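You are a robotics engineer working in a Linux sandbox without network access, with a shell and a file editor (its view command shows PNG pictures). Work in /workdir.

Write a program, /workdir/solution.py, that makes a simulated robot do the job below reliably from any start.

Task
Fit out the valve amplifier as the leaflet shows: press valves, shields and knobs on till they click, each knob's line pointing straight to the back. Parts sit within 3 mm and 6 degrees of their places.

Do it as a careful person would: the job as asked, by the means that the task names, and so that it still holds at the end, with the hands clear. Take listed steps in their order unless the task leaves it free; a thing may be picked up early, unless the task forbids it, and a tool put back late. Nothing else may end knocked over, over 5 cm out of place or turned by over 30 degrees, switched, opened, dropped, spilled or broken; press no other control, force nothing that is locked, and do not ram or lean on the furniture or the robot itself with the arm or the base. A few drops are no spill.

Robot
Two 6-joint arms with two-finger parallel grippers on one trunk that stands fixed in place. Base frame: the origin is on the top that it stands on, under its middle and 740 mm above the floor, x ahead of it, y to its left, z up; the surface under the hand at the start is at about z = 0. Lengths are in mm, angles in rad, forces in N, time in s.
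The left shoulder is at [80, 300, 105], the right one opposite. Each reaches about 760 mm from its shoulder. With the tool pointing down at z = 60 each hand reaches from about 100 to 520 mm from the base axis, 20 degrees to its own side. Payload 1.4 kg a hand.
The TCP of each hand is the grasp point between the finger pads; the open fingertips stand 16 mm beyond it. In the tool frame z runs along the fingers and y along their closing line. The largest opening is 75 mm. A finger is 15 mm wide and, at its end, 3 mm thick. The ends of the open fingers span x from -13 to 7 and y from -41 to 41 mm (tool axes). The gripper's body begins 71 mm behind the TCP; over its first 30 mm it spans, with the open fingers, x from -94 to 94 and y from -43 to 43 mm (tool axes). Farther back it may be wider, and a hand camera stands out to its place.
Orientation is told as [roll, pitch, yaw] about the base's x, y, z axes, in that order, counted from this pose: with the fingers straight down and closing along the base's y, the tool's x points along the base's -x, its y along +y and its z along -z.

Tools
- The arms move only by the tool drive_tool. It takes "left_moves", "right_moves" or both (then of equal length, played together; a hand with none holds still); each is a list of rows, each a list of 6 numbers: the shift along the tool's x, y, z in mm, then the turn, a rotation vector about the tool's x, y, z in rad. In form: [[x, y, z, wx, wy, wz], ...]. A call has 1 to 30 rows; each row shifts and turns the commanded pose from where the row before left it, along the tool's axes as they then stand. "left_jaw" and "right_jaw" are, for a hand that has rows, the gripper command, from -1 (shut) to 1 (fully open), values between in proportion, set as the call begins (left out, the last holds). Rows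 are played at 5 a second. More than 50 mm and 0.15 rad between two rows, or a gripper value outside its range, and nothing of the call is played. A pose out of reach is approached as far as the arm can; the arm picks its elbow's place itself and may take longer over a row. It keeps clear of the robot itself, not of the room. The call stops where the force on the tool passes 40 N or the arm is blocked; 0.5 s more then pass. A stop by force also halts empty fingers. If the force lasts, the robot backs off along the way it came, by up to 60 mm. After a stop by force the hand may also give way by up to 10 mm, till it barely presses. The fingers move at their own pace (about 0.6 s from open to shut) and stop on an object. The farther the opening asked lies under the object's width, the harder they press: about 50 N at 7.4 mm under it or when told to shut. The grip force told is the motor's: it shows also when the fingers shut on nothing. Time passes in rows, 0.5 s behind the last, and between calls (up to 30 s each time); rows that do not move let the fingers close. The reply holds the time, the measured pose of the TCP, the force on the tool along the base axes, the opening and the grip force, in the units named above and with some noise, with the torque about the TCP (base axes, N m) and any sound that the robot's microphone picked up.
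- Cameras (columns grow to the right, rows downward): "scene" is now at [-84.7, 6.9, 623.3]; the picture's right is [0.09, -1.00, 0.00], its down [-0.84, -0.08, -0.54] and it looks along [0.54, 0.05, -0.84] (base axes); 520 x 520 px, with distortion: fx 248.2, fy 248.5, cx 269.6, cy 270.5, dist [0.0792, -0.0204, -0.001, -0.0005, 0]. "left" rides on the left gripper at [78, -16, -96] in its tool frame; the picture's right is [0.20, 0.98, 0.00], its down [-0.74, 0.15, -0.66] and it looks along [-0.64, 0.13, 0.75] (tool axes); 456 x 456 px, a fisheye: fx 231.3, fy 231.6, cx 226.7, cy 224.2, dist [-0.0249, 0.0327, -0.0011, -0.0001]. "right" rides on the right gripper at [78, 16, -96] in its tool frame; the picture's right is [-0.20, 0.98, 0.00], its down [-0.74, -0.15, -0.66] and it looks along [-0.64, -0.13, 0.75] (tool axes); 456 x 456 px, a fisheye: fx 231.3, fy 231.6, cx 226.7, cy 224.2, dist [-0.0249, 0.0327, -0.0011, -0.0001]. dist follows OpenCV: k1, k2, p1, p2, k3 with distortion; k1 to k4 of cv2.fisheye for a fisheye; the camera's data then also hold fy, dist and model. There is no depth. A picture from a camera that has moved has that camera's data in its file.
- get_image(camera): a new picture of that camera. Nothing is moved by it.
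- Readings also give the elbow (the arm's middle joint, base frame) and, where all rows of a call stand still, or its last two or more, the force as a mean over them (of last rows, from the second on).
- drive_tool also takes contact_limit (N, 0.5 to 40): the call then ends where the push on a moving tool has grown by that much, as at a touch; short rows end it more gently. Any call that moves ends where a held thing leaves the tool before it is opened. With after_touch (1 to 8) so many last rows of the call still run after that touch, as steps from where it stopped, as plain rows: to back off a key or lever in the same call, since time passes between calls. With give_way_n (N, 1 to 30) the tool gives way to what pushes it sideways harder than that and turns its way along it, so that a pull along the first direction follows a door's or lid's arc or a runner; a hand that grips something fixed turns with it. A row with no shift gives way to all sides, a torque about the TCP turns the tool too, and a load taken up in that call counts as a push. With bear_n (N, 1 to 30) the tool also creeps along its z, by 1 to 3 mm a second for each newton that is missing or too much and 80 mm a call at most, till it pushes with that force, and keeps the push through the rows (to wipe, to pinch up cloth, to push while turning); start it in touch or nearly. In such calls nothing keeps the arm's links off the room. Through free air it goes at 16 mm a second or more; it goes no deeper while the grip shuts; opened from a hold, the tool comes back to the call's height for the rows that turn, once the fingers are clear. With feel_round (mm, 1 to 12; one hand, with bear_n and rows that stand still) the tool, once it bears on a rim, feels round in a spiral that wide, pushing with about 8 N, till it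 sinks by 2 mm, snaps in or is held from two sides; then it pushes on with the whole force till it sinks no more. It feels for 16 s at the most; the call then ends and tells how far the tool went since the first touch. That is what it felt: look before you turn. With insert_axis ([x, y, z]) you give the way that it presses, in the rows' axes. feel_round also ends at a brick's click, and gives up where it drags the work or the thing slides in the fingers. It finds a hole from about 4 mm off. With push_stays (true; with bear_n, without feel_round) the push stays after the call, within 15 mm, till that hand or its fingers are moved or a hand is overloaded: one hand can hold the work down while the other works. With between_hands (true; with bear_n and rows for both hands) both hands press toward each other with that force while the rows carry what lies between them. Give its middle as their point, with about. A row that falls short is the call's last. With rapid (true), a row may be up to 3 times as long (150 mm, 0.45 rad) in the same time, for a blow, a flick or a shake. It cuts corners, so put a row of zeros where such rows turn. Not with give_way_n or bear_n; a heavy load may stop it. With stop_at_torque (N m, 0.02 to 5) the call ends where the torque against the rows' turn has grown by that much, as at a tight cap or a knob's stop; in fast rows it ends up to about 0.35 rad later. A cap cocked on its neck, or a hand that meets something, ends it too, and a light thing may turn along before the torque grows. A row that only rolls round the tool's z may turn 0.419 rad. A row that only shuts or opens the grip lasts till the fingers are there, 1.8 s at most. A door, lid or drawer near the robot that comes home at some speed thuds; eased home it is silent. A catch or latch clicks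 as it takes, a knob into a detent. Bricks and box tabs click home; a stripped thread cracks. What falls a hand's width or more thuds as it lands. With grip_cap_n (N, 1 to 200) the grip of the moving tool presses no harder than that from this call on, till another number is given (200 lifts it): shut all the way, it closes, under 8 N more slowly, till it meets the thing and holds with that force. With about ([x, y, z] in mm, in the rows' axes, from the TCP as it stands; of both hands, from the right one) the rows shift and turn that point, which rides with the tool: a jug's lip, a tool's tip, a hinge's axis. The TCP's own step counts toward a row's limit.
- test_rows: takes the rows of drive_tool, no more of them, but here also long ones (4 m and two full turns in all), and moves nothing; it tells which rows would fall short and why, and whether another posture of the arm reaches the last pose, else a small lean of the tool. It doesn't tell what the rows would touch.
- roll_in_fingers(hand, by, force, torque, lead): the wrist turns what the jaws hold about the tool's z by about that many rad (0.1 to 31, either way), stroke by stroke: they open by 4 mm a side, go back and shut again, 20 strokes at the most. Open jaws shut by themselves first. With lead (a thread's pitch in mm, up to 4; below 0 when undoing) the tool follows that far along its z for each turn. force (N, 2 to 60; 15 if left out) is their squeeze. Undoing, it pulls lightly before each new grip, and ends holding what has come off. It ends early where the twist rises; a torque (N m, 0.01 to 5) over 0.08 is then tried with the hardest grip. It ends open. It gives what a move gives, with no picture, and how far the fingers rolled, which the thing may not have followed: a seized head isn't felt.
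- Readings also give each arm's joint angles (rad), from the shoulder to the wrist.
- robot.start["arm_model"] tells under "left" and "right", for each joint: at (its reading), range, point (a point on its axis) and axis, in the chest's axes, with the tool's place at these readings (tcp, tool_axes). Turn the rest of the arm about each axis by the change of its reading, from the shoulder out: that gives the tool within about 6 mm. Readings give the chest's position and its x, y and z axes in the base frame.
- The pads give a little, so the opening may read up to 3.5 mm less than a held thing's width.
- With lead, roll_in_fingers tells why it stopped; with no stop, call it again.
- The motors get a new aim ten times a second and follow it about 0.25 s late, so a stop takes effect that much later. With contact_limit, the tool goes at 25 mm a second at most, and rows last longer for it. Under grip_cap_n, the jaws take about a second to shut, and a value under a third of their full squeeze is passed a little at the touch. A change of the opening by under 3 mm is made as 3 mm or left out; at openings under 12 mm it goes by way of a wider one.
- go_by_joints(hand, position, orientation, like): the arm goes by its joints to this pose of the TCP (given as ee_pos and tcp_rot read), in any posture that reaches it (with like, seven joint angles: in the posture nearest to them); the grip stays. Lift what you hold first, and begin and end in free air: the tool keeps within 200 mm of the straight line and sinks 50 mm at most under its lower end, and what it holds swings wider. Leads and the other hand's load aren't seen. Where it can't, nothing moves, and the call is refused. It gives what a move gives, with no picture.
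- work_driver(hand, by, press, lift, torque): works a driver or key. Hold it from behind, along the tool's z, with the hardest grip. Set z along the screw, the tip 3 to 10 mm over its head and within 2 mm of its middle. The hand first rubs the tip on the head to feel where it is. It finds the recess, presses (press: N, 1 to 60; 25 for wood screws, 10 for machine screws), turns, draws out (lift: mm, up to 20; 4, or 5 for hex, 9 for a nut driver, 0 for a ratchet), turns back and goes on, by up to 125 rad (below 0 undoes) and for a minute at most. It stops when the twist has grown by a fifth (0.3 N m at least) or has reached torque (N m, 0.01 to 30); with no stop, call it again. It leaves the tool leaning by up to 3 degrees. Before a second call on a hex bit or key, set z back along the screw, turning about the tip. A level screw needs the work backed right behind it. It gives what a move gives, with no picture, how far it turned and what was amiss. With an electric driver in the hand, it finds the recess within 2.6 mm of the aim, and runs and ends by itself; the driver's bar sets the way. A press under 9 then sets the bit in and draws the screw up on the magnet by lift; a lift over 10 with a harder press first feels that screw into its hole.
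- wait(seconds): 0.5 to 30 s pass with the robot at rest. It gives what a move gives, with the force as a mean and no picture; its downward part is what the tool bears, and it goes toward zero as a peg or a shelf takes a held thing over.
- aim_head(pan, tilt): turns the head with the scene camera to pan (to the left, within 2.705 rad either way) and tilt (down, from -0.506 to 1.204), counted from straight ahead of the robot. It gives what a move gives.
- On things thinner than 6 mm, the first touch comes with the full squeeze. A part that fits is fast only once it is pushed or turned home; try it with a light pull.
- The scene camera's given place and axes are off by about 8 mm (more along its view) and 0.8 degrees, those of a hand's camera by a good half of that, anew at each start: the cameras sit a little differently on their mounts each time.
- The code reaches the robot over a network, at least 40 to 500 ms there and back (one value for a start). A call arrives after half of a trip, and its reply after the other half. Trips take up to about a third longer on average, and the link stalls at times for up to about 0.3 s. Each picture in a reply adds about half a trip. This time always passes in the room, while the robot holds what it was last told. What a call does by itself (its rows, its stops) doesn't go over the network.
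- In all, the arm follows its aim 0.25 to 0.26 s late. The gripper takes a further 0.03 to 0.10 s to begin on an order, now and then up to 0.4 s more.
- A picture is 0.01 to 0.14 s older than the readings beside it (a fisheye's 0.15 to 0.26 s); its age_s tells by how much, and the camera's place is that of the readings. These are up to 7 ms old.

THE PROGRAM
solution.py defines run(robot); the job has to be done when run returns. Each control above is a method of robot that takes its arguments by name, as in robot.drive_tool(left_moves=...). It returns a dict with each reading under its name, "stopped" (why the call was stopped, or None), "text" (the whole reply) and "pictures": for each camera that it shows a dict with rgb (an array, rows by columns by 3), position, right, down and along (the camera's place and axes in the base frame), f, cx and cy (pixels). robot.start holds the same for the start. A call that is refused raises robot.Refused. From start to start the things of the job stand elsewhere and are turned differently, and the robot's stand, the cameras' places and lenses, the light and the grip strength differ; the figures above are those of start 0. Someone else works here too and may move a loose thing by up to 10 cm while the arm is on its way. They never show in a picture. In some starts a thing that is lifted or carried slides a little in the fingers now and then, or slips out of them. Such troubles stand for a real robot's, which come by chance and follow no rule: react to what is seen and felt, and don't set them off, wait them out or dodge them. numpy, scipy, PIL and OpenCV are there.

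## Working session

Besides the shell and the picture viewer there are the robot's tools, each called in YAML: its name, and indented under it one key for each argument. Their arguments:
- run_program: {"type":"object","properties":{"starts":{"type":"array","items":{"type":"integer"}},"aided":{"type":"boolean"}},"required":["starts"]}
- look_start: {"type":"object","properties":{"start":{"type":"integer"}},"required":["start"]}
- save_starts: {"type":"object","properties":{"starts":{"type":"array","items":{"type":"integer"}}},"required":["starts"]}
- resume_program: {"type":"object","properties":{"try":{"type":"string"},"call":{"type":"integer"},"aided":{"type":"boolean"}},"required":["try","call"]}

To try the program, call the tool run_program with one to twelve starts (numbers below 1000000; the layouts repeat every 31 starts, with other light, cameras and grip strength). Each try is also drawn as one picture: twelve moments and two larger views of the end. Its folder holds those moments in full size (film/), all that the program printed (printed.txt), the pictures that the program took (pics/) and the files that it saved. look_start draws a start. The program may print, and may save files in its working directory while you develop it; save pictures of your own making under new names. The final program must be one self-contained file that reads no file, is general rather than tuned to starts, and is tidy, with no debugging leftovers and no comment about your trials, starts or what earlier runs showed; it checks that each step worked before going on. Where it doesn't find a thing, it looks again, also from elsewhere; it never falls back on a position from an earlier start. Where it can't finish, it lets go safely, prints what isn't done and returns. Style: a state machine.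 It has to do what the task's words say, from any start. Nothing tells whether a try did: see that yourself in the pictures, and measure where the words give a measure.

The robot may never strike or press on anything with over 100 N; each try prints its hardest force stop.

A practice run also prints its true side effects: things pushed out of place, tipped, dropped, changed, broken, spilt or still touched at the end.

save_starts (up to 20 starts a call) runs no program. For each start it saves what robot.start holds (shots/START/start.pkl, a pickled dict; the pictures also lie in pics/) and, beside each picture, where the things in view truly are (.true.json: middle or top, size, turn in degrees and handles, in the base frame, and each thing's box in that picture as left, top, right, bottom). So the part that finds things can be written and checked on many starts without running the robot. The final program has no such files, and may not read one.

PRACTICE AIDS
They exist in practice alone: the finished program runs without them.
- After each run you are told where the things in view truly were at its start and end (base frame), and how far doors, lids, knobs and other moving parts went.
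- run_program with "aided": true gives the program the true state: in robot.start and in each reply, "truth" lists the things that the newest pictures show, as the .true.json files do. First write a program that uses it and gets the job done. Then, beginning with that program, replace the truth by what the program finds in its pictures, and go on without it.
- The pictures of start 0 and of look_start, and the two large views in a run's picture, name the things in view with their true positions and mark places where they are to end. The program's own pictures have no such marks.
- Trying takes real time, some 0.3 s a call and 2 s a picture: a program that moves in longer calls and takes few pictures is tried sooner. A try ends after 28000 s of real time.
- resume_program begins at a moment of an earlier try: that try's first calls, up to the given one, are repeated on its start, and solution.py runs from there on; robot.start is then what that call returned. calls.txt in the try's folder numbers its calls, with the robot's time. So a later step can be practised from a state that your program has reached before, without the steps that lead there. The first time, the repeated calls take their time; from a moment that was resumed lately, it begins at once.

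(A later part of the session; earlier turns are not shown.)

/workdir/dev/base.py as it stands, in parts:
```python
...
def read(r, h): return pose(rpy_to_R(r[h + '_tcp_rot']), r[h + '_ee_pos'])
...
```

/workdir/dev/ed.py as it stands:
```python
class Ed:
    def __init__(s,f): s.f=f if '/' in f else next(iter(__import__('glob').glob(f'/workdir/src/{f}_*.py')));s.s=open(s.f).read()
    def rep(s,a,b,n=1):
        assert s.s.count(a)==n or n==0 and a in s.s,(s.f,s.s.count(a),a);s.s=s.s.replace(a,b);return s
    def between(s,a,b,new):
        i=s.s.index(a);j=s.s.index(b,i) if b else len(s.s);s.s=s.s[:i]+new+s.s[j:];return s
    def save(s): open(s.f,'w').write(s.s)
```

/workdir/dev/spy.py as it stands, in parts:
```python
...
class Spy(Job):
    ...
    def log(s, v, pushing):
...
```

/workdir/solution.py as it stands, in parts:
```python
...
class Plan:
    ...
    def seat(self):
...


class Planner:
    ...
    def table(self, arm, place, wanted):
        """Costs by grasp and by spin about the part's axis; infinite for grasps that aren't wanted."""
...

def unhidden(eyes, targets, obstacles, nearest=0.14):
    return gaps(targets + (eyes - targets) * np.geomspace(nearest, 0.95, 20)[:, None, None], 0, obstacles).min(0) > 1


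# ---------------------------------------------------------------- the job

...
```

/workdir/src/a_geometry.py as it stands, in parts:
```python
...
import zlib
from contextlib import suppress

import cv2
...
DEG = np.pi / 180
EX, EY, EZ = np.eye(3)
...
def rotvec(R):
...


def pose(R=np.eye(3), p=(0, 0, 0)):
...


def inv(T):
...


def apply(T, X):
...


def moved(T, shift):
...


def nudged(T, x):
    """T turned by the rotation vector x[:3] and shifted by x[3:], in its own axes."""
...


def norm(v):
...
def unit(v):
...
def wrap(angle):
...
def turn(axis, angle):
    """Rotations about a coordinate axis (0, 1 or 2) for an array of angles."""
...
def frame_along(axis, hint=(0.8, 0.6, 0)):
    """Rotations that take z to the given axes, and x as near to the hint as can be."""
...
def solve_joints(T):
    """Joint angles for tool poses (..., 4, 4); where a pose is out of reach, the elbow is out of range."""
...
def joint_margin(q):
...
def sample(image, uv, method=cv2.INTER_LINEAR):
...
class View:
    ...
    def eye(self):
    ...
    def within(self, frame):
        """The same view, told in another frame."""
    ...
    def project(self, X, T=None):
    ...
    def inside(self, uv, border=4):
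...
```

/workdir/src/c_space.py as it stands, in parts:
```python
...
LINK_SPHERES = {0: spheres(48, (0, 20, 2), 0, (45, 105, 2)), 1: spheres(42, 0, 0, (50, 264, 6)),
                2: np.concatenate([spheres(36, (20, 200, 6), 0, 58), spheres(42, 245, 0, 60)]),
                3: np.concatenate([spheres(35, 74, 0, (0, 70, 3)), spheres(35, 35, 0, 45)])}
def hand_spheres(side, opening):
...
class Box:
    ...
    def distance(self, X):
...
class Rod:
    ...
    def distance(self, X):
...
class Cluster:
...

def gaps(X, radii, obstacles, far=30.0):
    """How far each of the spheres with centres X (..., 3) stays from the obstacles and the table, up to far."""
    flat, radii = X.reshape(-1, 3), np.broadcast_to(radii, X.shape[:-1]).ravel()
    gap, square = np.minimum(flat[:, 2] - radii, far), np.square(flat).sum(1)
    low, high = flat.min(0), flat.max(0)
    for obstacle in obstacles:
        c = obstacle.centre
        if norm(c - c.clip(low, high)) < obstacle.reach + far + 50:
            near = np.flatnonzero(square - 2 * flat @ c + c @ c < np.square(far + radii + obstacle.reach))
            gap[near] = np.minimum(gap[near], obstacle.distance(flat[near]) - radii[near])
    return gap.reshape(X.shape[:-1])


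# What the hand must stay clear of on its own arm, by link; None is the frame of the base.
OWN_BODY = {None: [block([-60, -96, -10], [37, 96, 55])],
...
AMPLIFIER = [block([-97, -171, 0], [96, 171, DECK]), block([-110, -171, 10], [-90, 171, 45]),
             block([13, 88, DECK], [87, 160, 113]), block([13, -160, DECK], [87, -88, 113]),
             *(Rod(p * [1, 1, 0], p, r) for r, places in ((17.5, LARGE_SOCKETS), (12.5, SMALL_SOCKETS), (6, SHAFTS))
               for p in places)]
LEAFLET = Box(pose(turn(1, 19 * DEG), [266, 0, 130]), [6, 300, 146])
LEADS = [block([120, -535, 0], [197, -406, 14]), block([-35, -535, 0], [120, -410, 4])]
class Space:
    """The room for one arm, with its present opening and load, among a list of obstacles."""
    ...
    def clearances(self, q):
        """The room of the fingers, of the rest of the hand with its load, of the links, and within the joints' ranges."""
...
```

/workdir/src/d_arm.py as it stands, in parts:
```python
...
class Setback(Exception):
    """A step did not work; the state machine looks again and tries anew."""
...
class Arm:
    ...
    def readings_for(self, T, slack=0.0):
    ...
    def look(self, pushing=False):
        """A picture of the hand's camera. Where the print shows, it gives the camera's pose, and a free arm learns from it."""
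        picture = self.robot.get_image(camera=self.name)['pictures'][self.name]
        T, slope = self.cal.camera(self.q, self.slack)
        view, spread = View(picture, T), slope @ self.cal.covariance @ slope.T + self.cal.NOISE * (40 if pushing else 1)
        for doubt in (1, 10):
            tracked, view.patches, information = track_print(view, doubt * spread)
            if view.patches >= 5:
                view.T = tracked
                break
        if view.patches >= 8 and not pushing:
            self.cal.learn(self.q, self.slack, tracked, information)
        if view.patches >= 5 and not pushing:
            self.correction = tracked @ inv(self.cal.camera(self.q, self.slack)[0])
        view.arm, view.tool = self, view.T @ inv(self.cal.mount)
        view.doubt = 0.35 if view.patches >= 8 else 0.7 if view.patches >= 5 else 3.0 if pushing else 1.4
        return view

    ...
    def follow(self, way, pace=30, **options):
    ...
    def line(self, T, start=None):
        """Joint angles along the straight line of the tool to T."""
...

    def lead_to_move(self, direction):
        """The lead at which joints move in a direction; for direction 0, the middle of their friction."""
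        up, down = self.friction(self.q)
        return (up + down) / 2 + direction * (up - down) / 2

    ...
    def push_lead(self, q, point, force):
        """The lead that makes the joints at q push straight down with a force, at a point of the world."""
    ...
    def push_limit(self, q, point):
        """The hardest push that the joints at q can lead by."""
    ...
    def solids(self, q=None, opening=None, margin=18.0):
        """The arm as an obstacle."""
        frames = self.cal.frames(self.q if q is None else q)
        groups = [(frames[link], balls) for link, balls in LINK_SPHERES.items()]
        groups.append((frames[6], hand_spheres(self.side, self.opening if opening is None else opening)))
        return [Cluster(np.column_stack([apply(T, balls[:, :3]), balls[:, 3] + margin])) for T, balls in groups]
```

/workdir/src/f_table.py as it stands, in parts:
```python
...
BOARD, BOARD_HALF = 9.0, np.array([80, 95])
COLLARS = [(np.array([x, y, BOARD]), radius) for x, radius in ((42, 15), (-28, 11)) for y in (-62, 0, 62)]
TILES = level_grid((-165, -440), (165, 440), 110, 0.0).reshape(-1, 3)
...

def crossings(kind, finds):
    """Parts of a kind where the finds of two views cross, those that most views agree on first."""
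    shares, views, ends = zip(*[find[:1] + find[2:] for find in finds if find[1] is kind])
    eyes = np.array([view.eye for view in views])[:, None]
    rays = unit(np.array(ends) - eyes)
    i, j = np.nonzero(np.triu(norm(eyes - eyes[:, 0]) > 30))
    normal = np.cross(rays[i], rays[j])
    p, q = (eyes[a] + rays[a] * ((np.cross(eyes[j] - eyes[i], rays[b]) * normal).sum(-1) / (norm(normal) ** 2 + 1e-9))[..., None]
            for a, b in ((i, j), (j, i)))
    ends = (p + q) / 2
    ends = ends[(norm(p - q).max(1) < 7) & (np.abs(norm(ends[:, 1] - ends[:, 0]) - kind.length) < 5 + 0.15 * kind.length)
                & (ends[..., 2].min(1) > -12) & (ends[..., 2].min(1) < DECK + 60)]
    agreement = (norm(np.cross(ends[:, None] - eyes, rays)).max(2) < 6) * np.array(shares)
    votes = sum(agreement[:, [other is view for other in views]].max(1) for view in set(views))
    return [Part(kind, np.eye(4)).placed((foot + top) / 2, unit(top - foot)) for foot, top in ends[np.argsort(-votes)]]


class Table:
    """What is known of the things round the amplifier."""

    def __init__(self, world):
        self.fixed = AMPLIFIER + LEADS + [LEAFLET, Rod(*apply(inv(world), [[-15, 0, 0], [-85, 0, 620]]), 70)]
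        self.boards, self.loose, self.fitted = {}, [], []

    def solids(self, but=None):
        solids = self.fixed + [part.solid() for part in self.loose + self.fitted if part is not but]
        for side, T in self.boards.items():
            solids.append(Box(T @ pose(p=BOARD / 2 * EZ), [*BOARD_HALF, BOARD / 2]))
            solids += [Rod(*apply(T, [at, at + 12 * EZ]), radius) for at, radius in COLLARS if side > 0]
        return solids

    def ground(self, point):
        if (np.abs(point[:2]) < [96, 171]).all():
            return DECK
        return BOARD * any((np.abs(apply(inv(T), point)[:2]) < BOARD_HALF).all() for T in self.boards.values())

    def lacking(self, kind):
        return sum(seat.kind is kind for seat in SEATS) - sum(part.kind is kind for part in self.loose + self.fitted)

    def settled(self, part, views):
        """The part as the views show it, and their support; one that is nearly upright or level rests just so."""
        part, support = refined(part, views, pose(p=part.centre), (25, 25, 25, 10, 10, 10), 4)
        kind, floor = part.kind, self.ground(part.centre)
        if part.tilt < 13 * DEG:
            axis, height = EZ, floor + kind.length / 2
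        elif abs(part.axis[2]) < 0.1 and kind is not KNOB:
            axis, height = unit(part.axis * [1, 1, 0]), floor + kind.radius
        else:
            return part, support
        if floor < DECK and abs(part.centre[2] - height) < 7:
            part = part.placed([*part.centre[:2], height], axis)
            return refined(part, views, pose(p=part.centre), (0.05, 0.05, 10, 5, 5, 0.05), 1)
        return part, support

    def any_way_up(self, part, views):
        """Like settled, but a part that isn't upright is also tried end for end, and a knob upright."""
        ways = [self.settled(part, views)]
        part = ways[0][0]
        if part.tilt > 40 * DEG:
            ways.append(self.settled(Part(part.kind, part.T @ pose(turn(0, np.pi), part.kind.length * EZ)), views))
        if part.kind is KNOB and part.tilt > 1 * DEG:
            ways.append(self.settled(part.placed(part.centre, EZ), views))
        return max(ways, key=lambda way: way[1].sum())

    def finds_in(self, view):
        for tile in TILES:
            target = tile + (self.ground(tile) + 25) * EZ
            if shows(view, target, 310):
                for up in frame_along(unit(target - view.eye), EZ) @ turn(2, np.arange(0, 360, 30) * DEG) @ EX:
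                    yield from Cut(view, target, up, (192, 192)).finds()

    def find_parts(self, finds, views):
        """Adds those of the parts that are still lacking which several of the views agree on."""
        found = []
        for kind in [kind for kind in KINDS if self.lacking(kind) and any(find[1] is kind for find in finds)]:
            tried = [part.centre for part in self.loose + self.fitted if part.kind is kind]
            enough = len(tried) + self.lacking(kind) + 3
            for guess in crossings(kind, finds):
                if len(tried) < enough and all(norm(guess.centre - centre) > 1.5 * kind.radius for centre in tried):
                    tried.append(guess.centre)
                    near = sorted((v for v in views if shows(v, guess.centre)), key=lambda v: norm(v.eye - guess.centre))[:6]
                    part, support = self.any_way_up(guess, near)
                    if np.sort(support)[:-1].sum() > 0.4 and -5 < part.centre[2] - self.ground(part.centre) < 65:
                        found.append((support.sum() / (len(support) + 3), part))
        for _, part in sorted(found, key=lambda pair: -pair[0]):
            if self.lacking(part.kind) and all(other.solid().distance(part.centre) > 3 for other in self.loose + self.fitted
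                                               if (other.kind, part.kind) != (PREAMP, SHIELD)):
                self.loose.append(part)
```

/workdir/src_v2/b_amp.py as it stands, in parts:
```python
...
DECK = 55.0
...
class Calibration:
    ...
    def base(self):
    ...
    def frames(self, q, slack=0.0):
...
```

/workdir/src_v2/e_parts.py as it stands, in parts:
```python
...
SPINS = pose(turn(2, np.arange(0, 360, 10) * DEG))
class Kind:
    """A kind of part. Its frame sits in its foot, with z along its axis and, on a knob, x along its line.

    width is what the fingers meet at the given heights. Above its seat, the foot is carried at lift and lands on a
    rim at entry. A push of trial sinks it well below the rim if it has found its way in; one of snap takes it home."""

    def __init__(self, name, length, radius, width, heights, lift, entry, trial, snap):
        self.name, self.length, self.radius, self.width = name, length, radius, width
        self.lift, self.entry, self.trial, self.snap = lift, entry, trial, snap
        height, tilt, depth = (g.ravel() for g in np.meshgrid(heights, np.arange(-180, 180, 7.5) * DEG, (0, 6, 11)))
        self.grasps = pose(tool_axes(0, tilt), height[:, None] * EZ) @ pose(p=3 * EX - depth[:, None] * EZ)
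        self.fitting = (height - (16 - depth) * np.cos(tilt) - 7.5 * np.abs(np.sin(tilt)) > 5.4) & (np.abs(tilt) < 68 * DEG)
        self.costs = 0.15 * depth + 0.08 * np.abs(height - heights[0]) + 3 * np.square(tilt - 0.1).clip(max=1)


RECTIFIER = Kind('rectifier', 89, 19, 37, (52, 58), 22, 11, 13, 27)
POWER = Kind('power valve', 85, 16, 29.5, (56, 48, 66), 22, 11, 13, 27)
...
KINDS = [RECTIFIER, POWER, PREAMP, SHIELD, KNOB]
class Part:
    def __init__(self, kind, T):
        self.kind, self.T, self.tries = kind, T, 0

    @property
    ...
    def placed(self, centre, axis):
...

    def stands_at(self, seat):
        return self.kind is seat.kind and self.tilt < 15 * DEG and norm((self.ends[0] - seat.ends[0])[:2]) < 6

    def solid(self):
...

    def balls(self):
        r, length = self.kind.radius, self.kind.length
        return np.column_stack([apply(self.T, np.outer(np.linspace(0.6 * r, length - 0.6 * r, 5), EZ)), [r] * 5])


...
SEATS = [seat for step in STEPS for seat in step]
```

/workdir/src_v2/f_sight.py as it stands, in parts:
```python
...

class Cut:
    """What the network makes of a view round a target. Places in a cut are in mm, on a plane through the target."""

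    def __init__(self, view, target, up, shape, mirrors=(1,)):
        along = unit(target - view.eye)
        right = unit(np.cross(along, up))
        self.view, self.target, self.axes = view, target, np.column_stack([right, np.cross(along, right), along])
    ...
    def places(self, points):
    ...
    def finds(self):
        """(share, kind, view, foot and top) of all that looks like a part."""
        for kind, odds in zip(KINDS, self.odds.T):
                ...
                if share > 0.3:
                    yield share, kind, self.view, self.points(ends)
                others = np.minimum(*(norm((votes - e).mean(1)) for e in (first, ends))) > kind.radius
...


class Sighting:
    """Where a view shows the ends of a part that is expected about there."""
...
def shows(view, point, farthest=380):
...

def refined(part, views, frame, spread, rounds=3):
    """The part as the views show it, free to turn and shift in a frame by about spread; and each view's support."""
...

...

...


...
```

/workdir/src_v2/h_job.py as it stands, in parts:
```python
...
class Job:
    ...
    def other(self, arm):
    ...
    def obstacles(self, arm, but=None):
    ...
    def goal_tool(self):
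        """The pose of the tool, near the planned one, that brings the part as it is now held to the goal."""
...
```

```bash
cd /workdir && rm -rf src_v3 && cp -r src src_v3 && python3 - <<'E'
exec(open('dev/ed.py').read())
# ---- parts
e=Ed('e')
e.between('''    width is what the fingers meet''','''        height, tilt, depth =''','''    width is what the fingers meet at the given heights. Above its seat, the foot is carried at lift and lands on a
    rim at entry; if it has found its way in, the trial push takes it below sunk. A push of snap takes it home, and after
    one of least it stands well enough to be let go and taken again."""

    def __init__(self, name, length, radius, width, heights, levels, pushes):
        self.name, self.length, self.radius, self.width = name, length, radius, width
        (self.lift, self.entry, self.sunk), (self.trial, self.least, self.snap) = levels, pushes
''')
e.between("RECTIFIER = Kind","KINDS =",'''RECTIFIER = Kind('rectifier', 89, 19, 37, (52, 58), (22, 11, 10), (12, 15, 26))
POWER = Kind('power valve', 85, 16, 29.5, (56, 48, 66), (22, 11, 10), (12, 15, 26))
PREAMP = Kind('preamp valve', 58, 10.5, 21, (36, 28, 44), (18, 7.5, 6.5), (17, 20, 20))
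SHIELD = Kind('shield', 62, 14, 28, (44, 32, 53), (66, 6, 3.5), (9, 0, 25))
KNOB = Kind('knob', 18, 13.5, 21, (11.5, 13.5, 15.5), (24, 13, 11), (0, 22, 22))
''')
e.rep('''    def __init__(self, kind, T):
        self.kind, self.T, self.tries = kind, T, 0
''','''    def __init__(self, kind, T, tries=0):
        self.kind, self.T, self.tries = kind, T, tries
''')
e.rep('''    def stands_at(self''','''    def changed(self, change):
        return Part(self.kind, change @ self.T)

    def spun(self, angle):
        return Part(self.kind, self.T @ pose(turn(2, angle)))

    def flipped(self):
        return Part(self.kind, self.T @ pose(turn(0, np.pi), self.kind.length * EZ))

    def stands_at(self''')
e.rep('''    def balls(self):''','''    def blocks(self, seat):
        return self.solid().distance(seat.balls()[:, :3]).min() < seat.kind.radius

    def balls(self):''')
e.save()
# ---- sight
f=Ed('f_sight.py'.join(['src/','']))
f.rep('''        """(share, kind, view, foot and top) of all that looks like a part."""''','''        """All that looks like a part."""''')
f.rep("yield share, kind, self.view, self.points(ends)","yield Find(share, kind, self.view, unit(self.points(ends) - self.view.eye))")
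f.rep('''class Cut:''','''Find = namedtuple('Find', 'share kind view rays')


class Cut:''')
f.between('def refined(part','','''def best_fit(misfit, x):
    return least_squares(lambda x: np.concatenate([x, *misfit(x)]), x, loss='soft_l1', f_scale=2, ftol=1e-3).x


def refined(part, views, spread, rounds=3):
    """The part as the views show it, free to turn and shift by about spread; and each view's support."""
    frame, x, spread = pose(p=part.centre), np.zeros(6), np.multiply(spread, [DEG] * 3 + [1] * 3)
    local, views, support = part.changed(inv(frame)), [view for view in views if shows(view, part.centre)], np.zeros(0)
    for _ in range(rounds if views else 0):
        sightings, before = [Sighting(view, part) for view in views], part

        def misfit(x):
            ends = apply(nudged(frame, x * spread), local.ends)
            return [sighting.misfit(ends) for sighting in sightings]

        x = best_fit(misfit, x)
        part = local.changed(nudged(frame, x * spread))
        support = np.array([sighting.share for sighting in sightings]) / (1 + (norm(np.array(misfit(x))) / 6) ** 2)
        if norm(part.ends - before.ends).max() < 1:
            break
    return part, support


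def line_angle(view, knob):
    """How far a knob's line is turned from the knob's x, and how much this reading is worth."""
    grey = view.rgb.mean(2, dtype=np.float32)

    def strips(angle, centre, along, across):
        axes = knob.T[:3, :3] @ turn(2, angle)[..., None, None, :, :]
        points = centre + axes[..., 0] * along[:, None, None] + axes[..., 1] * across[:, None]
        return sample(grey, view.project(points), cv2.INTER_CUBIC).clip(0) + 6

    angles, across = np.arange(-180, 180, 5) * DEG, np.arange(-3.5, 3.6, 0.5)
    seen = np.log(strips(angles, knob.ends[1], np.arange(2.5, 8.6, 0.75), across))
    darkness = (np.minimum(seen[..., :-8], seen[..., 8:]) - (seen[..., 3:-5] + 2 * seen[..., 4:-4] + seen[..., 5:-3]) / 4).mean(1)
    k, j = np.unravel_index(darkness.argmax(), darkness.shape)
    angle, centre = angles[k], knob.ends[1] + knob.spun(angles[k]).T[:3, 1] * across[j + 4]
    along, across = np.arange(0, 11, 0.25), np.linspace(-2.3, 2.3, 21)
    for _ in range(5):
        seen = strips(angle, centre, along, across)
        flanks = seen[:, [0, -1]]
        ink = (1 - seen / np.linspace(*flanks.T, len(across)).T) * np.exp(-np.square(across / 0.9) / 2)
        usual = max(np.median(ink[10:35].sum(1)), 0.1)
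        clean = (ink.sum(1) > 0.6 * usual) & (np.abs(np.log(flanks / np.median(flanks[10:35], 0))).max(1) < 0.3)
        weights = np.sqrt(np.convolve(np.convolve(clean, np.ones(5), 'same') > 4, np.ones(3), 'same') + 1e-6)
        slope, shift = np.polyfit(along, (1.5 * ink @ across / usual).clip(-1, 1), 1, w=weights)
        centre, angle = centre + knob.spun(angle).T[:3, 1] * shift, angle + slope
    facing = unit(view.eye - knob.ends[1]) @ knob.axis
    return wrap(angle), facing ** 4 * (facing > 0.35 and darkness.max() > 0.25 and clean.sum() > 14)


def with_line(knob, views):
    """A knob with its x along the line that most of the views show, and how much their readings are worth."""
    angles, worth = np.array([(0.0, 1e-3)] + [line_angle(view, knob) for view in views if shows(view, knob.centre, 260)]).T
    apart = wrap(angles - angles[:, None])
    weights = worth * (np.abs(apart) < 6 * DEG)
    k = weights.sum(1).argmax()
    return knob.spun(angles[k] + np.average(apart[k], weights=weights[k])), weights[k].sum()


class Hold:
    """How a part sits in the fingers, in the tool's frame: a guess, improved by all that was seen since it last slid.

    The watcher's views also tell how far the hand is from where it is taken to be; aimed is the part with that added."""

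    def __init__(self, part):
        self.part = self.aimed = part
        self.loosen(2, 1.3)

    def loosen(self, angle, shift):
        """Takes the present estimate as the guess, good to so many degrees and mm."""
        part, askew = self.part, self.part.kind.length / 40 * DEG
        self.guess = part.placed(part.centre * [1, 0, 1], unit(part.axis * [1, abs(part.axis[1]) > 4 * DEG, 1]))
        self.spread, self.own, self.outside = np.array([askew, angle * DEG, askew, shift, 0.7, shift]), [], {}

    def see(self, own, outside=None, post=0):
        """Takes in a view of the hand's own camera, and one from a post of the watcher."""
        doubt, outside, own = own.doubt, outside and outside.within(own.tool), own.within(own.tool)
        own.doubt = 0.3
        for attempt in range(3):
            before, latest = self.part, Sighting(own, self.part)
            if not attempt and latest.share < 0.4 and self.finds_turned(own, latest.share):
                continue
            if self.own and latest.share > 0.3 and norm(self.own[-1].misfit(latest.cut.points(latest.ends))) > 4.5:
                self.loosen(6, 2.5)
            if outside and shows(outside, self.part.centre):
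                self.outside[post] = Sighting(outside, self.aimed)
            self.fit(self.own[-2:] + [latest], doubt)
            if norm(self.part.ends - before.ends).max() < 1:
                break
        self.own.append(latest)
        if self.part.kind is KNOB:
            angle, worth = line_angle(own, self.part)
            angle *= (worth > 0) * (1 if abs(angle) > 10 * DEG else 0.3 * np.sqrt(worth))
            self.guess, self.part, self.aimed = (part.spun(angle) for part in (self.guess, self.part, self.aimed))

    def finds_turned(self, own, share):
        """Tries the part turned in the fingers, and end for end."""
        ways = [self.part.changed(pose(turn(1, angle * DEG))) for angle in (-50, -25, 25, 50)] + [self.part.flipped()]
        shares = [Sighting(own, way).share for way in ways]
        if max(shares) > share + 0.3:
            self.part = self.aimed = ways[np.argmax(shares)]
            self.loosen(12, 4)
        return max(shares) > share + 0.3

    def fit(self, own, doubt):
        def misfit(x):
            ends = apply(nudged(np.eye(4), x[:6] * self.spread), self.guess.ends)
            return [sighting.misfit(ends) / np.sqrt(len(own)) for sighting in own] + \\
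                [sighting.misfit(ends + doubt * x[6:]) for sighting in self.outside.values()]

        x = best_fit(misfit, np.zeros(9))
        self.part = self.guess.changed(nudged(np.eye(4), x[:6] * self.spread))
        self.aimed = self.part.changed(pose(p=doubt * x[6:]))
''')
f.save()
Ed('a').rep("from contextlib import suppress\n","from collections import namedtuple\nfrom contextlib import suppress\nfrom itertools import chain, islice\n").save()
d=Ed('d')
d.rep("view.arm, view.tool = self, view.T @ inv(self.cal.mount)","view.arm, view.tool = self, view.T @ inv(self.cal.mount)\n        view.hand = placed_cluster(view.tool, hand_spheres(self.side, self.opening))")
d.between("        groups = [(frames[link]","","""        groups = [(frames[link], balls) for link, balls in LINK_SPHERES.items()]
        groups.append((frames[6], hand_spheres(self.side, self.opening if opening is None else opening)))
        return [placed_cluster(T, balls, margin) for T, balls in groups]
""")
d.rep('''    def lead_to_move(self''','''    def settle(self, T, within):
        """Straight moves till the tool is that near to T; it must get at least half as near."""
        for attempt in range(3):
            gap = inv(self.T) @ T
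            miss = norm(gap[:3, 3]) + 40 * norm(rotvec(gap[:3, :3]))
            if miss < within * (1 + attempt / 2):
                return
            self.follow(self.line(T), pace=5)
        if norm((self.T - T)[:3, 3]) > 2 * within:
            raise Setback(f'the {self.name} hand does not get to its place')

    def lead_to_move(self''')
d.save()
Ed('c').rep('''def gaps(X, radii''','''def placed_cluster(T, balls, margin=0.0):
    return Cluster(np.column_stack([apply(T, balls[:, :3]), balls[:, 3] + margin]))


def gaps(X, radii''').rep('''# What the hand must stay clear''','''def unhidden(eyes, targets, obstacles, nearest=0.14):
    return gaps(targets + (eyes - targets) * np.geomspace(nearest, 0.8, 20)[:, None, None], 0, obstacles).min(0) > 1


# What the hand must stay clear''').save()
# ---- table
t=Ed('src/f_table.py')
t.between("def crossings(kind","    i, j = np.nonzero",'''def crossings(kind, finds):
    """Parts of a kind where the finds of two views cross, those that most views agree on first."""
    shares, _, views, rays = zip(*[find for find in finds if find.kind is kind])
    eyes, rays = np.array([view.eye for view in views])[:, None], np.array(rays)
''')
t.rep("    agreement = (norm(np.cross(ends[:, None] - eyes, rays)).max(2) < 6) * np.array(shares)\n",
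"    agreement = np.reshape([norm(np.cross(pair - eyes, rays)).max(1) < 6 for pair in ends], (-1, len(rays))) * shares\n")
t.between("class Table:","",'''class Table:
    """What is known of the things round the amplifier."""

    def __init__(self, world):
        self.fixed = AMPLIFIER + LEADS + [LEAFLET, Rod(*apply(inv(world), [[-15, 0, 0], [-85, 0, 620]]), 70)]
        self.boards, self.loose, self.fitted, self.mistaken = {}, [], [], []

    def things(self, but=None):
        collars = [Rod(*apply(self.boards[1], [at, at + 12 * EZ]), radius) for at, radius in COLLARS if 1 in self.boards]
        return self.fixed + collars + [part.solid() for part in self.loose + self.fitted if part is not but]

    def solids(self, but=None):
        return self.things(but) + [Box(T @ pose(p=BOARD / 2 * EZ), [*BOARD_HALF, BOARD / 2]) for T in self.boards.values()]

    def ground(self, point):
        if (np.abs(point[:2]) < [96, 171]).all():
            return DECK
        return BOARD * any((np.abs(apply(inv(T), point)[:2]) < BOARD_HALF).all() for T in self.boards.values())

    def has_room_for(self, place, things):
        """Whether a place is on one level, and well clear of the things."""
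        ends, radius = place.ends, place.kind.radius
        rim = (ends[:, None] + (radius + 14) * SPINS[::9, :3, 0]).reshape(-1, 3)
        return (np.abs(ends[:, :2]) < [190, 385]).all() and gaps(ends * [1, 1, 0] + 50 * EZ, 0, things, 60).min() > 36 and \\
            all(thing.distance(ends).min() > radius + 20 for thing in things) and len(set(map(self.ground, rim))) == 1

    def lacking(self, *kinds):
        return sum(seat.kind in kinds for seat in SEATS) - sum(part.kind in kinds for part in self.loose + self.fitted)

    def plain_views(self, part, views):
        """Those of the views that should show a part well."""
        solids = [solid for solid in self.solids(part) if solid.distance(part.centre) > 0]
        return [view for view in views if shows(view, part.centre, 270) and view.inside(view.project(part.ends), 20).all() and
                unhidden(view.eye, part.balls()[1::2, :3], solids + [view.hand]).all()]

    def settled(self, part, views):
        """The part as the views show it, and their support; one that is nearly upright or level rests just so."""
        part, support = refined(part, views, (25, 25, 25, 10, 10, 10), 4)
        kind, floor = part.kind, self.ground(part.centre)
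        if part.tilt < (13 if kind is KNOB else 7) * DEG:
            axis, height = EZ, floor + kind.length / 2
        elif abs(part.axis[2]) < 0.08 and kind is not KNOB:
            axis, height = unit(part.axis * [1, 1, 0]), floor + kind.radius
        else:
            return part, support
        if floor < DECK and abs(part.centre[2] - height) < 6:
            return refined(part.placed([*part.centre[:2], height], axis), views, (0.05, 0.05, 10, 5, 5, 0.05), 1)
        return part, support

    def any_way_up(self, part, views):
        """Like settled, but a part that isn't upright is also tried end for end, and a knob upright.

        Also tells by how much support the best way beats any that is unlike it."""
        ways = [self.settled(part, views)]
        part = ways[0][0]
        if part.tilt > 40 * DEG:
            ways.append(self.settled(part.flipped(), views))
        if part.kind is KNOB and part.tilt > 1 * DEG:
            ways.append(self.settled(part.placed(part.centre, EZ), views))
        part, support = max(ways, key=lambda way: way[1].sum())
        return part, support, support.sum() - max([0] + [s.sum() for other, s in ways if other.axis @ part.axis < 0.7])

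    def finds_in(self, view):
        """What looks like a part in a view, each thing once."""
        finds, kept = [], []
        for target in [tile + (self.ground(tile) + 25) * EZ for tile in TILES]:
            if shows(view, target, 310):
                for up in frame_along(unit(target - view.eye), EZ) @ turn(2, np.arange(0, 360, 40) * DEG) @ EX:
                    finds += Cut(view, target, up, (192, 192)).finds()
        for find in sorted(finds, key=lambda find: -find.share):
            if all(norm(find.rays - other.rays).max() > 0.03 for other in kept if other.kind is find.kind):
                kept.append(find)
        return kept[:40]

    def find_parts(self, finds, views, lenient=False):
        """Adds those of the parts that are still lacking which several of the views agree on."""
        found = []
        for kind in [kind for kind in KINDS if self.lacking(kind) and any(find.kind is kind for find in finds)]:
            known = self.loose + self.fitted + ([] if lenient else self.mistaken)
            tried = [part.centre for part in known if part.kind is kind]
            enough = len(tried) + self.lacking(kind) + 3
            for guess in crossings(kind, finds):
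                if len(tried) < enough and all(norm(guess.centre - centre) > 1.2 * kind.radius for centre in tried):
                    tried.append(guess.centre)
                    near = sorted((v for v in views if shows(v, guess.centre)), key=lambda v: norm(v.eye - guess.centre))[:6]
                    part, support, _ = self.any_way_up(guess, near)
                    if np.sort(support)[:-1].sum() > (0.3 if lenient else 0.6) and -5 < part.centre[2] - self.ground(part.centre) < 65:
                        found.append((support.sum() / (len(support) + 3), part))
        for _, part in sorted(found, key=lambda pair: -pair[0]):
            if self.lacking(part.kind) and all(other.solid().distance(part.centre) > 3 for other in self.loose + self.fitted
                                               if (other.kind, part.kind) != (PREAMP, SHIELD)):
                self.loose.append(part)
''')
t.save()
E
cat > src/g_plan.py <<'E'


# ---------------------------------------------------------------- planning

BACK_OFF = 48.0
HARDEST_PUSH = 34.0
COST_OF_REGRASP = 9.0


def backed(T, distance=BACK_OFF):
    return T @ pose(p=-distance * EZ)


def room_at(space, tool, lift):
    """For tool poses (n, 4, 4): about the least room in mm, up to 9, while the hand comes, goes and lifts."""
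    least, left = np.full(len(tool), 9.0), np.arange(len(tool))
    for T in (tool, backed(tool), moved(tool, lift * EZ), backed(tool, 20), moved(tool, lift / 2 * EZ)):
        if len(left):
            q = space.arm.readings_for(T[left])
            hand, room = space.gaps(q)
            hand = (hand + 3 * (space.hand[:, 3] < 3.2)).min(1)
            least[left] = np.min([least[left], 100 * (joint_margin(q) - 0.04), hand, room], 0)
            left = left[least[left] > 0]
    return least


class Plan:
    """An arm takes a part with a grasp (the tool in the part's frame) to a goal, its seat or a resting place."""

    def __init__(self, cost, arm, part, grasp, goal, goal_grasp, opening):
        self.cost, self.arm, self.part, self.grasp, self.opening = cost, arm, part, grasp, opening
        self.goal, self.goal_tool, self.seat = goal, goal.T @ goal_grasp, goal if goal in SEATS else None


class Costs:
    """What it costs an arm to hold a part at a place, for lack of room and, at a seat, of strength; by grasp and spin.

    The values take the room for granted until a grasp has been checked."""

    def __init__(self, space, place, grasps, least_push):
        self.space, self.place, self.grasps, self.checked = space, place, grasps, np.zeros(len(grasps), bool)
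        arm, kind, tool = space.arm, place.kind, place.T @ grasps
        able = (tool[..., 2, 2] < 0) & (tool[..., 2, :] @ [-70, 0, -70, 1] - 40 * np.abs(tool[..., 2, 1]) > 10)
        q = solve_joints(inv(arm.cal.base) @ tool[able])
        costs = np.where(joint_margin(q) > 0, 1.4, np.inf)
        if place in SEATS:
            q, foot = arm.readings_for(tool[able][costs < np.inf]), place.ends[0]
            limit, leads = arm.push_limit(q, foot), np.abs(arm.push_lead(q, foot, kind.snap)[:, 3:]).clip(max=0.25)
            costs[costs < np.inf] += np.where(limit < least_push, np.inf, COST_OF_REGRASP * (limit < kind.snap + 2)) \
                + 8 * leads.sum(1) + 10 * (0.3 - joint_margin(q)).clip(0)
        self.values = np.full(able.shape, np.inf, np.float32)
        self.values[able] = costs

    def check(self, rows):
        new = np.zeros_like(self.checked)
        new[rows] = ~self.checked[rows]
        new, self.checked = new[:, None] & (self.values < np.inf), self.checked | new
        room = room_at(self.space, self.place.T @ self.grasps[new], self.place.kind.lift if self.place in SEATS else 24)
        self.values[new] += np.where(room > 0, 14 / (room.clip(0) + 1) - 1.4, np.inf)


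class Planner:
    """Plans for one part, with the fingers opened by play more than its width; each arm has a list of obstacles."""

    def __init__(self, table, obstacles, part, play, rng):
        self.table, self.part, self.kind, self.rng, self.known = table, part, part.kind, rng, {}
        self.grasps, self.opening = SPINS @ self.kind.grasps[:, None], self.kind.width + play
        self.spaces = {arm: Space(arm, solids, self.opening) for arm, solids in obstacles.items()}
        self.liking = self.kind.costs[:, None] + rng.uniform(0, 2 * max(part.tries - 2, 0), self.grasps.shape[:2])

    def costs(self, arm, place):
        if (arm, place) not in self.known:
            least = self.kind.snap if self.part.stands_at(place) else self.kind.least + 1
            self.known[arm, place] = Costs(self.spaces[arm], place, self.grasps, least)
        return self.known[arm, place]

    def leg(self, arm, part, goal, checked=True):
        """The best plan with one grasp at both places. The spin is kept for a knob's seat and for a part that is there."""
        start, end = self.costs(arm, part), self.costs(arm, goal)
        keyed = goal in SEATS and (self.kind is KNOB or part.stands_at(goal))
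        fixed = self.liking + np.where(self.kind.fitting | (goal not in SEATS), 0, np.inf)[:, None]
        while True:
            total = fixed + start.values + (end.values if keyed else end.values.min(1, keepdims=True))
            best = total.min(1).argsort()[:12]
            grasp, spin = best[0], total[best[0]].argmin()
            if not checked or total[grasp, spin] == np.inf or start.checked[grasp] and end.checked[grasp]:
                return Plan(total[grasp, spin] + norm(part.centre - arm.cal.base[:3, 3]) / 100, arm, part, self.grasps[grasp, spin],
                            goal, self.grasps[grasp, spin if keyed else end.values[grasp].argmin()], self.opening)
            start.check(best)
            end.check(best[(start.values[best] < np.inf).any(1)])

    def direct(self, seats, part, checked=True):
        """The best plan to one of the seats, of which the first are preferred."""
        plans = [(self.leg(arm, part, seat, checked), k) for k, seat in enumerate(seats) for arm in self.spaces]
        return min(plans, key=lambda pair: pair[0].cost + 2 * pair[1])[0]

    def resting_places(self, arm):
        """Free places within easy reach, with the part upright if it can stand, else lying."""
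        kind, rng, things = self.kind, self.rng, self.table.things(self.part)
        tilts = [90] if kind not in (SHIELD, KNOB) else [0, 0, 0, 90] if kind is SHIELD else [0, 0, 30, 30, 90]
        for _ in range(3000):
            spot = arm.cal.base[:3, 3] * [1, 1, 0] + turn(2, rng.uniform(-1.1, 1.1)) @ [rng.uniform(220, 420), 0, 0]
            tilt = rng.choice(tilts) * DEG
            height = self.table.ground(spot) + kind.radius * np.sin(tilt)
            place = Part(kind, pose(turn(2, rng.uniform(-np.pi, np.pi)) @ turn(1, tilt), spot + height * EZ))
            if height < DECK and self.table.has_room_for(place, things):
                yield place

    def by_way_of_rest(self, seats, count):
        """The first leg of the best way over a resting place, with the cost of the whole way; or None."""
        def way(arm, place, checked):
            first = self.leg(arm, self.part, place, checked)
            if first.cost < np.inf:
                first.cost += min(self.direct(seats, place, checked).cost, 60 + 10 * place.tilt + norm(place.centre) / 50) - 4
            self.known = {key: costs for key, costs in self.known.items() if key[1] is not place}
            return first

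        arms = [arm for arm in self.spaces if (self.costs(arm, self.part).values < np.inf).any()]
        hopes = [way(arm, place, False) for arm in arms for place in islice(self.resting_places(arm), count)]
        best = None
        for hope in sorted(hopes, key=lambda plan: plan.cost)[:count // 2]:
            if hope.cost + 3 < (best.cost if best else np.inf):
                plan = way(hope.arm, hope.goal, True)
                best = min(plan, best or plan, key=lambda plan: plan.cost)
        return best

    def onward(self, plan, grasp, goals):
        """The plan anew for the part as it is now held, to the first of the goals that it can be brought to; or None."""
        for goal in goals:
            grasps = (SPINS[:1] if self.kind is KNOB and goal in SEATS else SPINS) @ grasp
            likeness = ((goal.T @ grasps)[:, :3, :3] * plan.goal_tool[:3, :3]).sum((1, 2))
            costs = Costs(self.spaces[plan.arm], goal, grasps[None], self.kind.least - 1)
            costs.check([0])
            costs = costs.values[0] + 6 * np.sqrt((3 - likeness).clip(0))
            if costs.min() < np.inf:
                return Plan(costs.min(), plan.arm, plan.part, grasp, goal, grasps[costs.argmin()], plan.opening)
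        return None


def viewpoints(arm, obstacles, target, rng, distance, steepness, avoid=(), count=6000):
    """Joint angles and camera places from which an arm sees a target, ahead of its fingers and unhidden."""
    up = rng.uniform(steepness, 1, count)
    towards = (turn(2, rng.uniform(-np.pi, np.pi, count)) @ np.stack([np.sqrt(1 - up ** 2), 0 * up, up], 1)[..., None])[..., 0]
    eyes = target + towards * rng.uniform(*distance, (count, 1))
    axes = frame_along(-towards, rng.normal(size=(count, 3)))
    axes = axes @ turn(1, rng.uniform(-0.25, 0.25, count)) @ turn(0, -rng.uniform(0.3, 0.6, count))
    tool = pose(axes, eyes) @ inv(arm.cal.mount)
    kept = np.flatnonzero(joint_margin(solve_joints(inv(arm.cal.base) @ tool)) > 0.12)[:600]
    if not len(kept):
        return np.zeros((0, 6)), np.zeros((0, 3))
    q, eyes = arm.readings_for(tool[kept]), eyes[kept]
    clear = (Space(arm, [*obstacles, *avoid]).clearances(q).min(1) > 22) & unhidden(eyes, target, obstacles)
    return q[clear], eyes[clear]
E
```

```text
(no output)
```

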